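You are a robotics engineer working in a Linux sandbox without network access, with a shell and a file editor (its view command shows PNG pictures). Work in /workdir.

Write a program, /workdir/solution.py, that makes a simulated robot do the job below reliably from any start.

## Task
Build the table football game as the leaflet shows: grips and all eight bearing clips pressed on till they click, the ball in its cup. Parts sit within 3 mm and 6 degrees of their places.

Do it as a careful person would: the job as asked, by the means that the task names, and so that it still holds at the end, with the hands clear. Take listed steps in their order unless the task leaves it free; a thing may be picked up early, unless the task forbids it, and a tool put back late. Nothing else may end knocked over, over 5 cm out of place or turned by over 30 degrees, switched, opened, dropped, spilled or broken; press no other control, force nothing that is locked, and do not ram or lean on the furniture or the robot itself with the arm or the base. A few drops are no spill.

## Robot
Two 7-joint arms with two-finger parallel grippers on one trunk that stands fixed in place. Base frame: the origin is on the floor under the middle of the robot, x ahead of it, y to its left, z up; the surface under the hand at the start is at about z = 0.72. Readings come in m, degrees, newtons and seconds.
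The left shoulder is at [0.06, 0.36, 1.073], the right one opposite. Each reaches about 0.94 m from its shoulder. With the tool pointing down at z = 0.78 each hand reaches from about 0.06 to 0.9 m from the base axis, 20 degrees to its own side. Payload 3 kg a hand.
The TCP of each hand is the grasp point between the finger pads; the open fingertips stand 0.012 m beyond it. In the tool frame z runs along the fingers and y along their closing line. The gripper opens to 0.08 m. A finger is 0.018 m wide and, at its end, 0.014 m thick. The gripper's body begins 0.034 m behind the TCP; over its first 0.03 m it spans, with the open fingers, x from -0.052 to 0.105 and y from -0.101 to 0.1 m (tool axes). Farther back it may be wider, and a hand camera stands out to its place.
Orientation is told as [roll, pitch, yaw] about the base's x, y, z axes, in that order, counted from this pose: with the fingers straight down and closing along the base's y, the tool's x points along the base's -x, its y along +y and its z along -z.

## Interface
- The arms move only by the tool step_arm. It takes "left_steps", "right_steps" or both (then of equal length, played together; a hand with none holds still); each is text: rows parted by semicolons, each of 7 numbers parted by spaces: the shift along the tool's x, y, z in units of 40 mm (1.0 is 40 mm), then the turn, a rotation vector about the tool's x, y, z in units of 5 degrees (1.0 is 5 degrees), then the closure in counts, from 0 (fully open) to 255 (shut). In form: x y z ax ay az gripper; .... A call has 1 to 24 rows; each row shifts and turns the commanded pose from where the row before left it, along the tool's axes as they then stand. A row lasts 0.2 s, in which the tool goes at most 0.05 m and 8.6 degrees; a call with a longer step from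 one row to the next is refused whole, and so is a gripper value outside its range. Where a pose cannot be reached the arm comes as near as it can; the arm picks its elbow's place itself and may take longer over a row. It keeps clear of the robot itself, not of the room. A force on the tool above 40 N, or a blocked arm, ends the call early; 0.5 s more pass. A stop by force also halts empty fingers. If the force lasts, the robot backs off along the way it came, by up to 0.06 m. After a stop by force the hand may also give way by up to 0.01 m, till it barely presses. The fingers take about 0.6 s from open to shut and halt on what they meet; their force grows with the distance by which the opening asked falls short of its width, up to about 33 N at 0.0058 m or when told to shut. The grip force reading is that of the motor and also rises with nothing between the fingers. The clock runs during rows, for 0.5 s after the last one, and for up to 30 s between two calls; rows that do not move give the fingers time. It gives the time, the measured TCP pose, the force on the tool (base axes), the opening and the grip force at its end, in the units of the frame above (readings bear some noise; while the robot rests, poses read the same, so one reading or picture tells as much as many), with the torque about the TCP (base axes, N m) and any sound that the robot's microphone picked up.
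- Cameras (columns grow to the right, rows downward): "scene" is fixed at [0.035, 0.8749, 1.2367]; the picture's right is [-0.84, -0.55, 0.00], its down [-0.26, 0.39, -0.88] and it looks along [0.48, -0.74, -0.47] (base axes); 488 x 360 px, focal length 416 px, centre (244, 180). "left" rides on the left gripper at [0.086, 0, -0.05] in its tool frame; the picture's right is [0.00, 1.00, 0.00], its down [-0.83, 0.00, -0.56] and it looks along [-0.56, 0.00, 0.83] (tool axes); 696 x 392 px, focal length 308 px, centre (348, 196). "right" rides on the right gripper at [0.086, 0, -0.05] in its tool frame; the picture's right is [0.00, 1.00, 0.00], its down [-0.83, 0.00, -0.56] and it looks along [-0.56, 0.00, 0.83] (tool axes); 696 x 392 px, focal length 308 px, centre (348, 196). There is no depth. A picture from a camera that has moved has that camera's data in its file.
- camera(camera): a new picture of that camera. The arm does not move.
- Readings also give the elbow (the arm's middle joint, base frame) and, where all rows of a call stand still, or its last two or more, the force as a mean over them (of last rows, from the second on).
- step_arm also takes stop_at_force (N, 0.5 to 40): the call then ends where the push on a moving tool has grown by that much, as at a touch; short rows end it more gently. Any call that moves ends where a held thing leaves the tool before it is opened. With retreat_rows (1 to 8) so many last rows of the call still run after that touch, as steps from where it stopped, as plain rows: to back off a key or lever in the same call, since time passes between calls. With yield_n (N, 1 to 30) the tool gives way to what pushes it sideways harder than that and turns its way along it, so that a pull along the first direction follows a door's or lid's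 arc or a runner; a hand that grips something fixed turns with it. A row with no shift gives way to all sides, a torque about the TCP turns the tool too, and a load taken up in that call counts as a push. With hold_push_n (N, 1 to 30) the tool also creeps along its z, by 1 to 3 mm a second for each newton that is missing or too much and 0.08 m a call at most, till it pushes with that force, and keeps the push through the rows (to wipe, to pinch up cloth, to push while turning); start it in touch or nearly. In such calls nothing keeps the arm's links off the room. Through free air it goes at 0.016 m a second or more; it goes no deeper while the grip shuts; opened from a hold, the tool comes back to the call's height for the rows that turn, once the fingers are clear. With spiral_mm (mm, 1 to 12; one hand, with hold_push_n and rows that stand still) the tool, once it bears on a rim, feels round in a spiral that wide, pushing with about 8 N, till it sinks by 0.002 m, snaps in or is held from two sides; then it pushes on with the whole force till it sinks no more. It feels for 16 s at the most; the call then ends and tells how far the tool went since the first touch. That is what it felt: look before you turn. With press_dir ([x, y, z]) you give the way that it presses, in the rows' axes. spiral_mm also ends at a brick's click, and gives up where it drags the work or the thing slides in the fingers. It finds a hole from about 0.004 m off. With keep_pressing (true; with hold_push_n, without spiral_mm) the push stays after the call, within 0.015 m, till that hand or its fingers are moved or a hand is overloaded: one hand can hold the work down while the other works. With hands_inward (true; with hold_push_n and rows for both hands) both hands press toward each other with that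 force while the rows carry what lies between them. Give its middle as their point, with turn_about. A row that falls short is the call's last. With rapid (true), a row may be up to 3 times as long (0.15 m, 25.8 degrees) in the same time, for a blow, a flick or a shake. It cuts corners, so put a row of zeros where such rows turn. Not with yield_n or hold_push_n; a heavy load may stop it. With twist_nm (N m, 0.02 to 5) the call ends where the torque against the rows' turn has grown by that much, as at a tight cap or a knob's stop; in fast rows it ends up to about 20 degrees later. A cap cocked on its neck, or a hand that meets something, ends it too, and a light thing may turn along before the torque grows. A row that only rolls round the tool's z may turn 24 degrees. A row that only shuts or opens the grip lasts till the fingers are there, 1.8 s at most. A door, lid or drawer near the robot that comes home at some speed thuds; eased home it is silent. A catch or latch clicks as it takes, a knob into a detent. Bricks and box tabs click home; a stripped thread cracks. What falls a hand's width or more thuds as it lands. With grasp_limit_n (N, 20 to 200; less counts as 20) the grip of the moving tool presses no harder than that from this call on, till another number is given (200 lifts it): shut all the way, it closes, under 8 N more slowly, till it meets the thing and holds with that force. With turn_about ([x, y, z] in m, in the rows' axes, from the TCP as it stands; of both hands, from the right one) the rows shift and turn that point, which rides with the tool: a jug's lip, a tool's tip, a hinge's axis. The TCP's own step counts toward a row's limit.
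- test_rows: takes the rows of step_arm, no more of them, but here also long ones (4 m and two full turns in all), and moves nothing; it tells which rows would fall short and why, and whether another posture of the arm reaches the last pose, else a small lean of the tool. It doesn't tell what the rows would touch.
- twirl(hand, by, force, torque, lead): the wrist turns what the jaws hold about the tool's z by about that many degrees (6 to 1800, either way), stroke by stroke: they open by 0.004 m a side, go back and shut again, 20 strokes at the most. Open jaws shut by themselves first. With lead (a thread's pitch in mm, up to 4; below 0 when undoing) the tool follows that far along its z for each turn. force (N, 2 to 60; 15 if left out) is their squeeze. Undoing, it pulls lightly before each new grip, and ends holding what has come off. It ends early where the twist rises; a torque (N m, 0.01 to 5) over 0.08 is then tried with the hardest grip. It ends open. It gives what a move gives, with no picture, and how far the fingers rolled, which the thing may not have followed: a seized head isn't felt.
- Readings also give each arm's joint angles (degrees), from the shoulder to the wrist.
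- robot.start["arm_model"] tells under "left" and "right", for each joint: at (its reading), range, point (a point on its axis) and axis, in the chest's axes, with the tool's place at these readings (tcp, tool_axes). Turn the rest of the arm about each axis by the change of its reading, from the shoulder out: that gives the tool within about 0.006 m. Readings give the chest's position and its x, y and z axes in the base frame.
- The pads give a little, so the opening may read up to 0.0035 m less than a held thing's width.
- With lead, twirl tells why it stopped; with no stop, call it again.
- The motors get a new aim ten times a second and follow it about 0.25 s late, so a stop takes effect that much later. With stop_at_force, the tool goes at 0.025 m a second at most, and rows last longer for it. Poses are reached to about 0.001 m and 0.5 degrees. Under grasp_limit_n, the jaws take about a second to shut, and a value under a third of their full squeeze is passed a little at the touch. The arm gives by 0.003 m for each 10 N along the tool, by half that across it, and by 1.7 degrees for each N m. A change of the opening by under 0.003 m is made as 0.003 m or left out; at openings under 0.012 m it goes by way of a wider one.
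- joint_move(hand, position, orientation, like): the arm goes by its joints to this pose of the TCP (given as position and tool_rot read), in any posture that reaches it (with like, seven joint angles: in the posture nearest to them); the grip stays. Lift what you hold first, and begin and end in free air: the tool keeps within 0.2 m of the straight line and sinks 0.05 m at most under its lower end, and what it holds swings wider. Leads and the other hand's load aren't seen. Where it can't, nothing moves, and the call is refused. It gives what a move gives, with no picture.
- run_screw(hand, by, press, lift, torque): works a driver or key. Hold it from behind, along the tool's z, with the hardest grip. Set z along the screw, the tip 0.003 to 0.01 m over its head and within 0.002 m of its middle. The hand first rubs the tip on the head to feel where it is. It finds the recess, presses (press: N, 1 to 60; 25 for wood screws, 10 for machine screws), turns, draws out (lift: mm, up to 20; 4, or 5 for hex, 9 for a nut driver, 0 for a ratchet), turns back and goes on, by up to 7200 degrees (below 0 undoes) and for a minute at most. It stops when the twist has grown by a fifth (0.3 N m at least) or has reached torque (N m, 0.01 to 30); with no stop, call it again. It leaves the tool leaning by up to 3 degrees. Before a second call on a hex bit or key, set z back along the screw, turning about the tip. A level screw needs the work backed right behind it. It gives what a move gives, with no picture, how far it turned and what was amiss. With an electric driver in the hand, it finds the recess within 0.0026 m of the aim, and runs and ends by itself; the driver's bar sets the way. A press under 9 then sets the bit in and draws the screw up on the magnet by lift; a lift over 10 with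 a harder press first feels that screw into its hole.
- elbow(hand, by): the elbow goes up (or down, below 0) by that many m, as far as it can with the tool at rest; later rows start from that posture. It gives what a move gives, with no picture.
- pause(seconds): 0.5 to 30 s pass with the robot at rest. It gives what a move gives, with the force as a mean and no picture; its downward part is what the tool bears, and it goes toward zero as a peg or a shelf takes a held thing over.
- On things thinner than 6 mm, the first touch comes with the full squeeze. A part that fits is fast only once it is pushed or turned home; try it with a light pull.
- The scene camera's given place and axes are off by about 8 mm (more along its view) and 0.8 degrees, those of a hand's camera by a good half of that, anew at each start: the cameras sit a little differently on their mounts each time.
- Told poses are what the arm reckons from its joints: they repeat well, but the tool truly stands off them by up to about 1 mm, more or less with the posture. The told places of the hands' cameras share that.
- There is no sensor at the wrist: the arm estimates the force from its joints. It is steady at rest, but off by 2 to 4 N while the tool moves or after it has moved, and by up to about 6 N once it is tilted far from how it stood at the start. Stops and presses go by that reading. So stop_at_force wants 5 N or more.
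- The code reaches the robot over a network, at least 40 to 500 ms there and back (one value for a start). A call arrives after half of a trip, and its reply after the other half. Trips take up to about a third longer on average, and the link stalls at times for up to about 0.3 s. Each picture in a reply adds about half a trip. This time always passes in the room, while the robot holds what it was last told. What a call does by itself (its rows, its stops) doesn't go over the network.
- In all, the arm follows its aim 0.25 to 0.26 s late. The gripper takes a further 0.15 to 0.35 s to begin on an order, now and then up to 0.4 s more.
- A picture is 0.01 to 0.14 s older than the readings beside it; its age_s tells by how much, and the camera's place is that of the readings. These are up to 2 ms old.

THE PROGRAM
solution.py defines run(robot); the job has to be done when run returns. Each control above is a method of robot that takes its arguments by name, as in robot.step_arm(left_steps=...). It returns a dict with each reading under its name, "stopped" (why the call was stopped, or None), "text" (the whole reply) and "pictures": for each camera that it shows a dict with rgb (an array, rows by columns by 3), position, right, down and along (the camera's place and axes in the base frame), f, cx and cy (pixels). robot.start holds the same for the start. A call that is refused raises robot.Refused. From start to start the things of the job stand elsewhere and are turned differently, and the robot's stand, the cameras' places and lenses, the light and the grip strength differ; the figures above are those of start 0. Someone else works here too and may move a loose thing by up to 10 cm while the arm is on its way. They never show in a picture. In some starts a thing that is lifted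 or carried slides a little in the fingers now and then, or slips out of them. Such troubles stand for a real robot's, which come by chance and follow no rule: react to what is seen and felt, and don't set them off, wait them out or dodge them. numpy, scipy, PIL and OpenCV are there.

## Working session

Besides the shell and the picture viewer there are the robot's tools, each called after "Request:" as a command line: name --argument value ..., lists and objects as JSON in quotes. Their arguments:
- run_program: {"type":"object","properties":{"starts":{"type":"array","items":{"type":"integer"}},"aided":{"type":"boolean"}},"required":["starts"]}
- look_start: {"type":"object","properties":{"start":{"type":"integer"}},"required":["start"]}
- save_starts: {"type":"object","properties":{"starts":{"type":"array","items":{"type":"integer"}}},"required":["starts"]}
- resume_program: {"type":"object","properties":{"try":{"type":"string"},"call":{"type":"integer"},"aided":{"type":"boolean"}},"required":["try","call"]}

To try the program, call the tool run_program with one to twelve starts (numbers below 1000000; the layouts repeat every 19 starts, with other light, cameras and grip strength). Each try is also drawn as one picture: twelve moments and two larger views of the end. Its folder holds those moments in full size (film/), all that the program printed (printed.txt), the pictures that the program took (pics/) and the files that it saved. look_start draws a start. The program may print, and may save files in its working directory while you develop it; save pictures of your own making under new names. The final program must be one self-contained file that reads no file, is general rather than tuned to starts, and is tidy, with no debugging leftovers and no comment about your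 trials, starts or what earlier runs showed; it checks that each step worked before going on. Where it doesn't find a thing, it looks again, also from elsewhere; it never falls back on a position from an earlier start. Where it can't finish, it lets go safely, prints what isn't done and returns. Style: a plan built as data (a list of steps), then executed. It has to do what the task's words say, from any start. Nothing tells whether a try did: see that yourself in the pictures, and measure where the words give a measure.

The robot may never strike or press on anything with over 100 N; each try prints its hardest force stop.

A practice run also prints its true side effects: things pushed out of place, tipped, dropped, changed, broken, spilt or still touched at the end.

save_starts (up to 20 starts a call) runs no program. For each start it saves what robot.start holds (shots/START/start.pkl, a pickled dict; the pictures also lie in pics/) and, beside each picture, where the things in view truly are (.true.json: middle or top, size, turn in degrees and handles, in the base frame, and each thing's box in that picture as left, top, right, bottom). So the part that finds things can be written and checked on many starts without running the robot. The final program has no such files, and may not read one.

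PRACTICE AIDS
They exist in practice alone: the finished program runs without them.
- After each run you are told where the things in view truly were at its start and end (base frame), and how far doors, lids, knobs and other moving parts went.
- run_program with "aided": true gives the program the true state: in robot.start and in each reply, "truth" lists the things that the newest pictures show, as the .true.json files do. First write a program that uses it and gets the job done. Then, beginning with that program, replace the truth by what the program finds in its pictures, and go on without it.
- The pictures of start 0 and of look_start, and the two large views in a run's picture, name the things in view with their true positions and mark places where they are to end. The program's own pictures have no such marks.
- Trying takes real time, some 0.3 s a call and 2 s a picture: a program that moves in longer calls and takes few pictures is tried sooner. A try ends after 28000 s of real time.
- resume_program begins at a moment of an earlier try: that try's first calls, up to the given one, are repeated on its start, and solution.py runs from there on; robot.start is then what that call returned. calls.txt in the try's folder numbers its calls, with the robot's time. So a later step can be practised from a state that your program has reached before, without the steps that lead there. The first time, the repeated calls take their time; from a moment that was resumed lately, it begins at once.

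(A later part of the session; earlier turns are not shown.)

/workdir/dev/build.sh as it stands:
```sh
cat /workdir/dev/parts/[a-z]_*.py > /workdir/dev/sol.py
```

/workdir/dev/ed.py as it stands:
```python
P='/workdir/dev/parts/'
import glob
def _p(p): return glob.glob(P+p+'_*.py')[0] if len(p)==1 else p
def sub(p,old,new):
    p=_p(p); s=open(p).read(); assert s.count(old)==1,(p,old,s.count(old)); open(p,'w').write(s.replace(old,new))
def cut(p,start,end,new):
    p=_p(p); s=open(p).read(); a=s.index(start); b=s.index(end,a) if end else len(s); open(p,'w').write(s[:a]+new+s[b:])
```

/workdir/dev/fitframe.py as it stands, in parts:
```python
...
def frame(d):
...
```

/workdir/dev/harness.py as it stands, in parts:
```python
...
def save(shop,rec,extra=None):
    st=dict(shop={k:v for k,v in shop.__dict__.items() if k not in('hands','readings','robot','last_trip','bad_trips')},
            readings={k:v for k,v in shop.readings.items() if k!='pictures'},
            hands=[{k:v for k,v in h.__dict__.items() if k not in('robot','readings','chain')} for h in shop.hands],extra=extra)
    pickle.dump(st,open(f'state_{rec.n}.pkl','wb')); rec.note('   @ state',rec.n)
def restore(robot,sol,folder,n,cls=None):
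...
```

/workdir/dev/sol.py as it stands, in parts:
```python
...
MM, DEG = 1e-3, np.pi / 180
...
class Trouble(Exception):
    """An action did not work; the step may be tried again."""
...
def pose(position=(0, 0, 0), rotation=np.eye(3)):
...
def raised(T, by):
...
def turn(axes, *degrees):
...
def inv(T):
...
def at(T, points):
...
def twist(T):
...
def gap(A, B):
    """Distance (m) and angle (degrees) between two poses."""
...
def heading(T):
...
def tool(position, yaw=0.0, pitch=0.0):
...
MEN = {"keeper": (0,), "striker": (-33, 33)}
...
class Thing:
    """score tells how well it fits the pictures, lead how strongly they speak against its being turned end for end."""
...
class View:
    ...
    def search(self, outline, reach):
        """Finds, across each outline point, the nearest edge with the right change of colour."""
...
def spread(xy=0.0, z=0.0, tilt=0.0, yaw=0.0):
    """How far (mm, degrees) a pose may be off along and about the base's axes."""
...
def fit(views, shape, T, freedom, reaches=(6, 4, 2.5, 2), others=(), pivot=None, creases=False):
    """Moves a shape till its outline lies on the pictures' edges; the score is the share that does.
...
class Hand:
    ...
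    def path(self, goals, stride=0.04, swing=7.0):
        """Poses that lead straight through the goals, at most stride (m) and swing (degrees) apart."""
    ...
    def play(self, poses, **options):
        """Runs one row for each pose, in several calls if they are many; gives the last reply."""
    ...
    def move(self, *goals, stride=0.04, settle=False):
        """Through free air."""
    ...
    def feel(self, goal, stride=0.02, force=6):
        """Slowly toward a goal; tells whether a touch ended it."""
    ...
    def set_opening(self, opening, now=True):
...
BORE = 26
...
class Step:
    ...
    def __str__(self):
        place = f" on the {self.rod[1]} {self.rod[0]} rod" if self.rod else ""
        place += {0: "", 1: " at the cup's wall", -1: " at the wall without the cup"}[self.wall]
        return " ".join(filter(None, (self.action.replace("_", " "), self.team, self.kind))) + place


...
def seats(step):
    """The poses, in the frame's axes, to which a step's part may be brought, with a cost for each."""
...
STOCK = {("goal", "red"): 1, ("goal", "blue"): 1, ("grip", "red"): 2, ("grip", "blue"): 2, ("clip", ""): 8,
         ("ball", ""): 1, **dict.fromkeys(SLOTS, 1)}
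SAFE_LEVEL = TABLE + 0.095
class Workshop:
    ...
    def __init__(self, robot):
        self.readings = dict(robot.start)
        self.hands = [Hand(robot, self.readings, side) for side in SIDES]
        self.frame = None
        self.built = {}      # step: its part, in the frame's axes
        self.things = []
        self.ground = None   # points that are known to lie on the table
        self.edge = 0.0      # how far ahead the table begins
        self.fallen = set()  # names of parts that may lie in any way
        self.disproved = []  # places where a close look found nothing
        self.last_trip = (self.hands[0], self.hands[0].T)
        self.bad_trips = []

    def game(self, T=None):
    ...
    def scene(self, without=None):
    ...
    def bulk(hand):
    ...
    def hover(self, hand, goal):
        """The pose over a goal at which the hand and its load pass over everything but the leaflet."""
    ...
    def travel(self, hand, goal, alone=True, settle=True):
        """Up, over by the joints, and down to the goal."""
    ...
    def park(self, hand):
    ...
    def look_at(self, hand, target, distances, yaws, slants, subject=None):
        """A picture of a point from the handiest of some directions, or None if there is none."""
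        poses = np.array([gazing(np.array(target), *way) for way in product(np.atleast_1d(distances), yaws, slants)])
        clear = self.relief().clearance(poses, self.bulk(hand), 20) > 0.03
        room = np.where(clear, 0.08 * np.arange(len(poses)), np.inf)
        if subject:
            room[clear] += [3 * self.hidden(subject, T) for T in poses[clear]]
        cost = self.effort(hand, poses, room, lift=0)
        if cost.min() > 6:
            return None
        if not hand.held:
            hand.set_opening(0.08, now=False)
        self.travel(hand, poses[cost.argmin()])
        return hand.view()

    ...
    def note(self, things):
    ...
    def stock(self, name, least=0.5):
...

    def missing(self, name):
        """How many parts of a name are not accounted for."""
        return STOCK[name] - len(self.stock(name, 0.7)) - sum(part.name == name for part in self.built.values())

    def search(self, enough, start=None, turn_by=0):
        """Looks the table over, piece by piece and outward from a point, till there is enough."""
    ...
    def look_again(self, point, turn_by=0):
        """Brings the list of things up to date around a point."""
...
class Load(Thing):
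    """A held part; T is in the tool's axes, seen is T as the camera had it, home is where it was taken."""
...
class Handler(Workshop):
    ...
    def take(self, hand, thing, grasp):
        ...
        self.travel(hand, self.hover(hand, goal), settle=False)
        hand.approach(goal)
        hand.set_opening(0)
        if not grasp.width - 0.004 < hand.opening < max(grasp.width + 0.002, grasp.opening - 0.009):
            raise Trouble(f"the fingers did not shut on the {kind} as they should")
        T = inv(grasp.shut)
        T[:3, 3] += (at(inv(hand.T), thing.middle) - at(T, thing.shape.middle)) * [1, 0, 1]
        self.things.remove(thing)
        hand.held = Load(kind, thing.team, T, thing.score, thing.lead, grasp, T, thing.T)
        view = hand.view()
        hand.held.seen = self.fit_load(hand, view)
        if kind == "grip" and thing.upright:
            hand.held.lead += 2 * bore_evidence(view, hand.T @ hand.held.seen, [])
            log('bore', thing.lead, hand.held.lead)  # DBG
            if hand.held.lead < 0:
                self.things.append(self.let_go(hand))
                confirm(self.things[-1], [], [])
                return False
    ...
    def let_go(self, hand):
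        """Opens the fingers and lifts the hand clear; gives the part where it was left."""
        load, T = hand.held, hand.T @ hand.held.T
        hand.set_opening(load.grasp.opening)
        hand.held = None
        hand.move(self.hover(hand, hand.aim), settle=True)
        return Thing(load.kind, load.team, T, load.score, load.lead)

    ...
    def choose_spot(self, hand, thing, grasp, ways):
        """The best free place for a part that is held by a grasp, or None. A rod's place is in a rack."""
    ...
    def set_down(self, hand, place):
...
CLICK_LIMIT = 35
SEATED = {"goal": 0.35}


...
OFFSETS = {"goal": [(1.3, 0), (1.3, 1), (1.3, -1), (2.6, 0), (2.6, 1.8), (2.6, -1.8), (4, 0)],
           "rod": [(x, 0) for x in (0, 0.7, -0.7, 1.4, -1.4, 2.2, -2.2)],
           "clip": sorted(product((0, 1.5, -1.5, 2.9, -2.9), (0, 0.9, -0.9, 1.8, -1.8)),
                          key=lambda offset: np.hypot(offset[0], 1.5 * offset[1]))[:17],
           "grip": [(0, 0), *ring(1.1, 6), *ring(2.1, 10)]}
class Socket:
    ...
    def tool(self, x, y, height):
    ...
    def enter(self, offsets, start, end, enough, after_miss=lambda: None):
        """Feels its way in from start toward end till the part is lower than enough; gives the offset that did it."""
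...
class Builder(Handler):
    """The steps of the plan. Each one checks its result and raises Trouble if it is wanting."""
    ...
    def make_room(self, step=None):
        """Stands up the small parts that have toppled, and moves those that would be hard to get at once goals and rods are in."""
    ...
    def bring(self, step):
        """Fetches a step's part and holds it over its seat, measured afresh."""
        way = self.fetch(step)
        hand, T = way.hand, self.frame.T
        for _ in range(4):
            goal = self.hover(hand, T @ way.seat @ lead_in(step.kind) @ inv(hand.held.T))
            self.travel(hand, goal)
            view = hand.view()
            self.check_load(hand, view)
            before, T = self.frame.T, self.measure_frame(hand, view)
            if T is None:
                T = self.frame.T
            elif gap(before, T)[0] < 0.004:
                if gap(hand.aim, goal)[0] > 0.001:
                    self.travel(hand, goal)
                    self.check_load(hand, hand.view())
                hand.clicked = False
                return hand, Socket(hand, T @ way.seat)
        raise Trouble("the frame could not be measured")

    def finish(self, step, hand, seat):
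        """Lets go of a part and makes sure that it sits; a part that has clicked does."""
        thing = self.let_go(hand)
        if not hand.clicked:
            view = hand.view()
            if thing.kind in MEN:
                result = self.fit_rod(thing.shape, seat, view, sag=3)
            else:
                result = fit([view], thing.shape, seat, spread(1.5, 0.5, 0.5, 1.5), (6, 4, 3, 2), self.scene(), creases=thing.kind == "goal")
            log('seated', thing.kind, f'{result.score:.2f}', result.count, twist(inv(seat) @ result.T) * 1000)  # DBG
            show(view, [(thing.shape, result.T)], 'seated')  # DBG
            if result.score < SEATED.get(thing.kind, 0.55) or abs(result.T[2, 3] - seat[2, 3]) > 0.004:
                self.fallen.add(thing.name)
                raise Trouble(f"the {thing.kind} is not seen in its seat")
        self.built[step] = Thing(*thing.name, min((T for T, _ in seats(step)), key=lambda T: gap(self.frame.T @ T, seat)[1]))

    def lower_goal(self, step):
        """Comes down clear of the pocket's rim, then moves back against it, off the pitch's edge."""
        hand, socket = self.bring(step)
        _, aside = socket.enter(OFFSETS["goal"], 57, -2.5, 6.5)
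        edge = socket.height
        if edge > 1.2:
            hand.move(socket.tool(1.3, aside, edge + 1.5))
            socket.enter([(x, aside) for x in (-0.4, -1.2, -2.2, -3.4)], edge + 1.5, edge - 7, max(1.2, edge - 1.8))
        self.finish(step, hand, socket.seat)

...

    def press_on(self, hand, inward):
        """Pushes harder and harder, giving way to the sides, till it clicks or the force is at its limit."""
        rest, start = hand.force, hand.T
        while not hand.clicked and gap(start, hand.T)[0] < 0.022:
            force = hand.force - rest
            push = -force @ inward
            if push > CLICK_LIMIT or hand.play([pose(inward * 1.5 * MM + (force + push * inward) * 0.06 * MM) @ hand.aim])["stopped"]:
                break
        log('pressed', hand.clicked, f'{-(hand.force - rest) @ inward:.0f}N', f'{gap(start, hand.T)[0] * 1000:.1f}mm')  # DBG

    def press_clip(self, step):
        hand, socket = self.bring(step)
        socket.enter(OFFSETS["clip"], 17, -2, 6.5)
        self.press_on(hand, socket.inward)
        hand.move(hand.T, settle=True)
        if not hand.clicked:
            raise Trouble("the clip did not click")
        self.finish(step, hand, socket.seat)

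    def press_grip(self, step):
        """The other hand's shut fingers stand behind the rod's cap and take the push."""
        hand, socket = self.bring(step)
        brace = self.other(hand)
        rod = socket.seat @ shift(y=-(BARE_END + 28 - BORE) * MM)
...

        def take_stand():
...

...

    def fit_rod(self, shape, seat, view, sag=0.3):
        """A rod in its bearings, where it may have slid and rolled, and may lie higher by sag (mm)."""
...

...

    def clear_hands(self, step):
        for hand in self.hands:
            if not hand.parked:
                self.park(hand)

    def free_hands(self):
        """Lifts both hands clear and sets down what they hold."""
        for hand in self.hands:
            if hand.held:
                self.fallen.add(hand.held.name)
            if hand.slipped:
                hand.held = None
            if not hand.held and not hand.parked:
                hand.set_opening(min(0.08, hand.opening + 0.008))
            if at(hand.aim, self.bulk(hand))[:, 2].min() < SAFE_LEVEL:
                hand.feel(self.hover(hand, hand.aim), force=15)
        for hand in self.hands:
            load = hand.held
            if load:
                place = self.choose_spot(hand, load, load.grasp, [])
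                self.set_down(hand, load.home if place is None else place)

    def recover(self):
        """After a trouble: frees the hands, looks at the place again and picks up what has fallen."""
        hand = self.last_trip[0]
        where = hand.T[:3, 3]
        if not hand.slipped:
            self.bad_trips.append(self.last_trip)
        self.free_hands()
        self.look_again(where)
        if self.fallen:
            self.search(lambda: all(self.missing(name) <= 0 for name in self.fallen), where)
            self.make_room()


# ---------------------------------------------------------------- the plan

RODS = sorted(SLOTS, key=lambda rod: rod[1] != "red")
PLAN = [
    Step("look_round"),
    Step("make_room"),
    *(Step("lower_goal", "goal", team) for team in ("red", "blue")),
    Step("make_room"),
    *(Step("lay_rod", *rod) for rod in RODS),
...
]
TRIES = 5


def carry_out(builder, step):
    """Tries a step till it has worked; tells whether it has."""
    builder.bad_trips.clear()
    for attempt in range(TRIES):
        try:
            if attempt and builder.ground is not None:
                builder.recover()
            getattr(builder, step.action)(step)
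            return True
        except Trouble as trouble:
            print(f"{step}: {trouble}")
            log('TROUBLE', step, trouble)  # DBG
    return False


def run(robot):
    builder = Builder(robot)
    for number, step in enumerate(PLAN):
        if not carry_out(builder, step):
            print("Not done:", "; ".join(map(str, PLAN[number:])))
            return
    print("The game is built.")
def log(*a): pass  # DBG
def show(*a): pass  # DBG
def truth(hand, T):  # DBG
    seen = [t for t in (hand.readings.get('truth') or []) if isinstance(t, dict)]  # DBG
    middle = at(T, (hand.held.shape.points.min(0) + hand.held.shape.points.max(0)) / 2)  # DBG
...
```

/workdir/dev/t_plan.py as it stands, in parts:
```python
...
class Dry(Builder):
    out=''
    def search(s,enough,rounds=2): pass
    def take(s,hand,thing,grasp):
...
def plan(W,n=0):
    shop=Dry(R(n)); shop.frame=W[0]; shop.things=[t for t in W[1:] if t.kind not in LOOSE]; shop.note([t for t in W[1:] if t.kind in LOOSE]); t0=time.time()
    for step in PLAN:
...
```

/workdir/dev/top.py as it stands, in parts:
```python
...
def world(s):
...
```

```bash
cd /workdir; cat > /tmp/e4.py <<'EOF'
import sys; sys.path.insert(0,'/workdir/dev')
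from ed import *
sub('g','''    def missing(self, name):
        """How many parts of a name are not accounted for."""
        return STOCK[name] - len(self.stock(name, 0.7))''','''    def missing(self, name, least=0.7):
        """How many parts of a name are not accounted for."""
        return STOCK[name] - len(self.stock(name, least))''')
sub('g','''        self.bad_trips = []
''','''        self.bad_trips = []  # hands and poses at which the present step has had trouble
        self.upset = False
''')
sub('h','''        hand.held = None
        hand.move(self.hover(hand, hand.aim), settle=True)''','''        hand.held, hand.clicked = None, False
        hand.move(self.hover(hand, hand.aim), settle=True)''')
sub('h','''        hand.held = Load(kind, thing.team, T, thing.score, thing.lead, grasp, T, thing.T)
''','''        hand.held, hand.clicked = Load(kind, thing.team, T, thing.score, thing.lead, grasp, T, thing.T), False
''')
sub('i','''                hand.clicked = False
                return hand''','''                return hand''')
cut('i','    def finish(self','    def lower_goal','''    def record(self, step):
        self.built[step] = Thing(step.kind, step.team, seats(step)[0][0])

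    def finish(self, step, hand, seat):
        """Lets go of a part and makes sure that it sits."""
        thing = self.let_go(hand)
        view = hand.view()
        if thing.kind in MEN:
            result = self.fit_rod(thing.shape, seat, view, sag=3)
        else:
            result = fit([view], thing.shape, seat, spread(1.5, 0.5, 0.5, 1.5), (6, 4, 3, 2), self.scene(), creases=thing.kind == "goal")
        log('seated', thing.kind, f'{result.score:.2f}', result.count, twist(inv(seat) @ result.T) * 1000)  # DBG
        show(view, [(thing.shape, result.T)], 'seated')  # DBG
        if result.score < (0.35 if thing.kind == "goal" else 0.55) or result.T[2, 3] > seat[2, 3] + 0.004:
            self.fallen.add(thing.name)
            raise Trouble(f"the {thing.kind} is not seen in its seat")
        self.record(step)

''')
sub('i','''SEATED = {"goal": 0.35}
''','')
cut('i','    def press_on(self','    def press_grip','''    def press_on(self, step, hand, inward):
        """Pushes harder and harder, giving way to the sides, till it clicks or the force is at its limit."""
        rest, start = hand.force, hand.T
        while not hand.clicked and gap(start, hand.T)[0] < 0.022:
            force = hand.force - rest
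            push = -force @ inward
            if push > CLICK_LIMIT or hand.play([pose(inward * 1.5 * MM + (force + push * inward) * 0.06 * MM) @ hand.aim])["stopped"]:
                break
        log('pressed', hand.clicked, f'{-(hand.force - rest) @ inward:.0f}N', f'{gap(start, hand.T)[0] * 1000:.1f}mm')  # DBG
        hand.play([hand.T] * 2)
        if hand.clicked:
            self.record(step)

    def press_clip(self, step):
        hand, socket = self.bring(step)
        socket.enter(OFFSETS["clip"], 17, -2, 6.5)
        self.press_on(step, hand, socket.inward)
        if not hand.clicked:
            raise Trouble("the clip did not click")
        self.let_go(hand)

''')
cut('i','''        self.press_on(hand, socket.inward)
        home =''','    def fit_rod','''        self.press_on(step, hand, socket.inward)
        hand.move(socket.tool(0, 0, 0), settle=True)
        brace.aim = brace.T
        brace.move(clear, self.hover(brace, clear))
        if not hand.clicked:
            hand.feel(socket.tool(0, 0, BORE + 30), force=12)
            raise Trouble("the grip did not click")
        home = self.frame.T @ self.built[step].T
        hand.feel(socket.tool(0, 0, (socket.seat - home)[:3, 3] @ socket.inward / MM))
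        self.let_go(hand)

''')
cut('i','    def clear_hands(self','','''    def clear_hands(self, step):
        for hand in self.hands:
            if not hand.parked:
                self.park(hand)

    def free_hands(self):
        """Lifts both hands clear and sets down what they hold."""
        for hand in self.hands:
            if hand.held and hand.clicked:
                self.let_go(hand)
            if hand.held:
                self.fallen.add(hand.held.name)
            if hand.slipped:
                hand.held = None
            if not hand.held and not hand.parked:
                hand.set_opening(min(0.08, hand.opening + 0.008))
            if at(hand.aim, self.bulk(hand))[:, 2].min() < SAFE_LEVEL:
                hand.feel(self.hover(hand, hand.aim), force=15)
        for hand in self.hands:
            load = hand.held
            if load:
                place = self.choose_spot(hand, load, load.grasp, [])
                self.set_down(hand, load.home if place is None else place)

    def recover(self):
        """After a trouble: frees the hands, looks at the place again and picks up what has fallen."""
        hand = self.last_trip[0]
        where, dropped = hand.T[:3, 3], hand.slipped and hand.held
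        if not dropped:
            self.bad_trips.append(self.last_trip)
        self.free_hands()
        self.look_again(where)
        if dropped:
            self.search(lambda: self.missing(dropped.name, 0.5) <= 0, where)
        if self.fallen:
            self.make_room()


''')
cut('j','def carry_out','','''def carry_out(builder, step):
    """Tries a step till it has worked; tells whether it has."""
    builder.bad_trips.clear()
    for _ in range(TRIES):
        try:
            if builder.upset and builder.ground is not None:
                builder.recover()
            builder.upset = False
            if step not in builder.built:
                getattr(builder, step.action)(step)
            return True
        except Trouble as trouble:
            builder.upset = True
            print(f"{step}: {trouble}")
            log('TROUBLE', step, trouble)  # DBG
    return False


def run(robot):
    builder, undone = Builder(robot), []
    for step in PLAN:
        stuck = any(earlier.action not in OPTIONAL for earlier in undone)
        if (stuck and step.action != "clear_hands") or not carry_out(builder, step):
            undone.append(step)
    print("Not done: " + "; ".join(map(str, undone)) if undone else "The game is built.")
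''')
sub('j','TRIES = 5','OPTIONAL = {"make_room", "straighten"}\nTRIES = 6')
sub('f','''        return " ".join(filter(None, (self.action.replace("_", " "), self.team, self.kind))) + place''','''        words = (self.action.split("_")[0], self.team, self.kind) if self.kind else self.action.split("_")
        return " ".join(filter(None, words)) + place''')
EOF
python /tmp/e4.py; sh dev/build.sh
cat > dev/drive.py <<'EOF'
"""dev only: runs the plan with a trace, saving the state before each step; drops=p lets parts fall on purpose"""
import sys,os,time,traceback,shutil,importlib.util
os.environ['OMP_NUM_THREADS']=os.environ['OPENBLAS_NUM_THREADS']='1'
sys.path.insert(0,'/workdir/dev')
import cv2; cv2.setNumThreads(1)
import numpy as np
import sol,harness
def dropper(shop,rec,p,kinds,seed):
    rng=np.random.default_rng(seed); bring=shop.fetch; done=set()
    def fetch(step):
        way=bring(step); hand=way.hand
        if step in done or step.kind not in kinds or rng.random()>p: return way
        done.add(step)
        a,b=hand.T[:3,3],(shop.frame.T@way.seat)[:3,3]
        for _ in range(30):
            q=a+(b-a)*rng.uniform(0,.9); l=sol.at(sol.inv(shop.frame.T),q)
            if step.kind in('goal',*sol.MEN) or abs(l[0])>.2 or abs(l[1])>.14: break
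        else: q=a
        T=sol.tool((q[0],q[1],max(sol.TABLE+.16,hand.T[2,3])),sol.heading(hand.T@sol.DOWN),rng.uniform(-15,35))@sol.turn('x',rng.uniform(-12,12))
        if step.kind in sol.MEN: T=sol.raised(T,.03)
        try: shop.travel(hand,T)
        except sol.Trouble:
            if hand.slipped: raise
        d=(b-a)*[1,1,0]; d*=.02/np.linalg.norm(d); T=hand.aim
        hand.closure=0; hand.play([sol.pose(d*k)@T for k in(1,2,3)]); hand.set_opening(0)
        raise sol.Trouble('TEST DROP '+step.kind)
    shop.fetch=fetch
def drive(robot,resume=None,only=None,until=None,maxfails=1,tries=None,drops=0,kinds=('goal','keeper','striker','clip','grip','ball'),seed=0):
    fails=0; sol.TRIES=tries or sol.TRIES
    shutil.copy('/workdir/dev/sol.py','sol_used.py')
    if resume: shop,rec,first=harness.restore(robot,sol,*resume,sol.Builder)
    else:
        rec=harness.start(robot,sol); shop=sol.Builder(rec); first=0
    if drops: dropper(shop,rec,drops,kinds,seed+int(abs(shop.readings['left_position'][0])*1e4))
    t0=time.time()
    try:
        for k,step in enumerate(sol.PLAN):
            if k<first or (only and k not in only): continue
            if until is not None and k>=until: break
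            if k: harness.save(shop,rec,k)
            rec.note('   ## STEP',k,step,f'cpu{time.process_time():.0f} real{time.time()-t0:.0f}')
            if not sol.carry_out(shop,step):
                print('GAVE UP at',k,step); fails+=1
                if fails>=maxfails: break
        else: print('built' if not fails else 'ended')
    except Exception:
        print(''.join(traceback.format_exc().splitlines(True)[-7:])); rec.note(traceback.format_exc())
    harness.save(shop,rec,k)
    print(f'calls {rec.n} t {shop.readings["t"]:.0f} cpu {time.process_time():.0f} real {time.time()-t0:.0f}')
EOF
sed -i "s/not in('hands','readings','robot','last_trip','bad_trips')/not in('hands','readings','robot','last_trip','bad_trips','fetch')/" dev/harness.py
sed -i 's/def search(s,enough,rounds=2): pass/def search(s,*a,**k): pass/; s/shop.things=\[t for t in W\[1:\] if t.kind not in LOOSE\]/shop.things=[t for t in W[1:] if t.kind not in LOOSE]; shop.edge=0.25/' dev/t_plan.py
export OMP_NUM_THREADS=1 OPENBLAS_NUM_THREADS=1; timeout 560 python dev/t_plan.py 2>&1 | tail -22 | cut -c1-200
```

```text
0: 9s <gr0.8> <cl1.9> <cl1.8> go2.2/0.1 cl3.4/0.0 <gr1.8> gr2.6/0.4
1: 9s <cl0.3> <ba1.0> <cl2.2> <cl4.7>
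2: 9s <cl2.4> <cl2.9> <cl1.9> <cl1.4> <go1.7>
3: 8s <cl1.5> <cl0.0> <gr2.1>
4: 9s <gr3.7> <cl0.3> <cl0.3> <ba2.5> go2.2/0.1 gr3.0/0.4
5: 8s <gr1.2> <cl1.6> <cl1.8> go2.2/0.0
6: 7s <gr1.6> <cl2.6> <go0.3> [no clip is to be seen] [no clip is to be seen]
7: 8s <cl1.8> <cl3.1> <cl2.3> <cl1.8>
8: 7s <cl3.2> go2.4/0.3 [there is no room to take the clip]
9: 7s <cl1.7> <cl3.3> cl2.4/0.0
10: 7s <cl1.2> <cl1.6> cl2.2/0.4 gr2.7/3.3
11: 11s <gr0.5> <cl2.1> <cl0.7> <cl0.3> <ba0.7> <gr0.7> gr2.4/0.0 <gr0.8> gr2.3/0.1 <gr0.4>
12: 12s <gr1.7> <cl1.9> <ba1.1> <cl1.9> <gr2.8> <cl0.8> <cl1.2> <cl2.4> cl2.8/0.0 <gr0.3>
13: 9s <gr0.3> <cl3.3> <cl2.3> <cl1.3> <cl2.4> go2.2/0.0 [no clip is to be seen]
14: 9s <cl2.4> <cl1.3> <cl0.0> <gr1.2> cl2.5/0.0 cl4.1/0.5
15: 10s <cl1.4> <cl0.3> <cl0.7> <cl2.2> go2.2/0.7 cl3.8/0.0 ba4.1/0.0
16: 8s <gr1.7> <gr1.2> go3.0/0.4 [no clip is to be seen]
17: 8s <cl1.9> go3.2/1.4 <gr0.5>
18: 9s <cl1.3> <cl0.8> <cl0.3> <cl1.8>
```

```bash
cd /workdir; export OMP_NUM_THREADS=1 OPENBLAS_NUM_THREADS=1; cat dev/top.py; cat > /tmp/t2.py <<'EOF'
import sys; sys.path.insert(0,'/workdir/dev')
from t_plan import *
for n in (8,6):
    W=world(n); print(n,' '.join(f'{t.team[:1]}{t.kind}:{t.score:.2f}@{t.T[0,3]*1000:.0f},{t.T[1,3]*1000:.0f}' for t in W))
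EOF
python /tmp/t2.py; cat > solution.py <<'EOF'
import sys; sys.path.insert(0,'/workdir/dev')
from drive import drive
def run(robot): drive(robot,tries=3,maxfails=2,drops=0.6,until=14)
EOF
```

```text
import sys; sys.path.insert(0,'/workdir/dev')
from off import *
def world(s):
    W=[Thing(*w) for w in pickle.load(open(f'/workdir/tmp/world{s}.pkl','rb'))]
    return [t for t in W if t.kind in('frame','leaflet','rack','keeper','striker') or (t.score>0.56 and abs(t.T[1,3])<0.6)]
def top(scene,px=0.5,label='',extra=()):
    im=np.full((int(800*px),int(1300*px),3),128,np.uint8)
    solids=[(at(T,s.points),s.paint) for sh,T in scene for s in sh.solids]
    def P(p): return np.round(np.c_[(0.65-p[:,1]),(1.0-p[:,0])]*1000*px*16).astype(np.int32)
    for p,c in sorted(solids,key=lambda a:a[0][:,2].max()):
        cv2.fillConvexPoly(im,cv2.convexHull(P(p)),tuple(RGB[c][::-1].tolist()),cv2.LINE_AA,4)
    for p in extra: cv2.polylines(im,[P(p)],True,(0,255,255),1,cv2.LINE_AA,4)
    cv2.putText(im,label,(5,20),0,0.7,(0,255,255),2)
    return im
if __name__=='__main__':
    ims=[top(scene_of(world(s)),0.4,str(s)) for s in range(19)]
    mont(ims[:12],'/workdir/tmp/a.png',3,1,False,1)
    mont(ims[12:],'/workdir/tmp/b.png',3,1,False,1)
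8 frame:0.00@668,8 rack:0.65@720,-324 rkeeper:0.84@692,-324 rstriker:0.81@749,-325 rack:0.58@721,346 bkeeper:0.70@751,346 bstriker:0.79@691,346 leaflet:287.26@882,-44 rgrip:0.92@563,-305 rgrip:0.92@630,-288 rgoal:0.80@691,-137 bgoal:0.91@551,211 bgrip:0.89@577,414 bgrip:0.89@606,295 clip:0.93@483,-440 clip:0.88@533,-390 clip:0.79@576,-126 clip:0.90@827,-154 clip:0.72@237,136 clip:0.80@494,382 ring:0.87@505,435 clip:0.81@512,299 clip:0.82@637,402 clip:0.88@872,337 ball:0.81@488,514
6 frame:0.00@596,69 rack:0.68@720,-274 rkeeper:0.78@689,-276 rstriker:0.81@749,-275 rack:0.64@720,395 bkeeper:0.72@750,395 bstriker:0.80@690,395 leaflet:261.86@846,104 rgrip:0.94@462,-231 rgrip:0.93@638,-119 rgoal:0.91@780,-83 bgoal:0.89@533,226 bgrip:0.90@547,371 bgrip:0.91@615,348 clip:0.86@523,-419 clip:0.92@580,-184 clip:0.91@600,-395 clip:0.86@471,324 ring:0.88@505,485 clip:0.85@544,458 clip:0.83@818,396 ball:0.76@584,507
```

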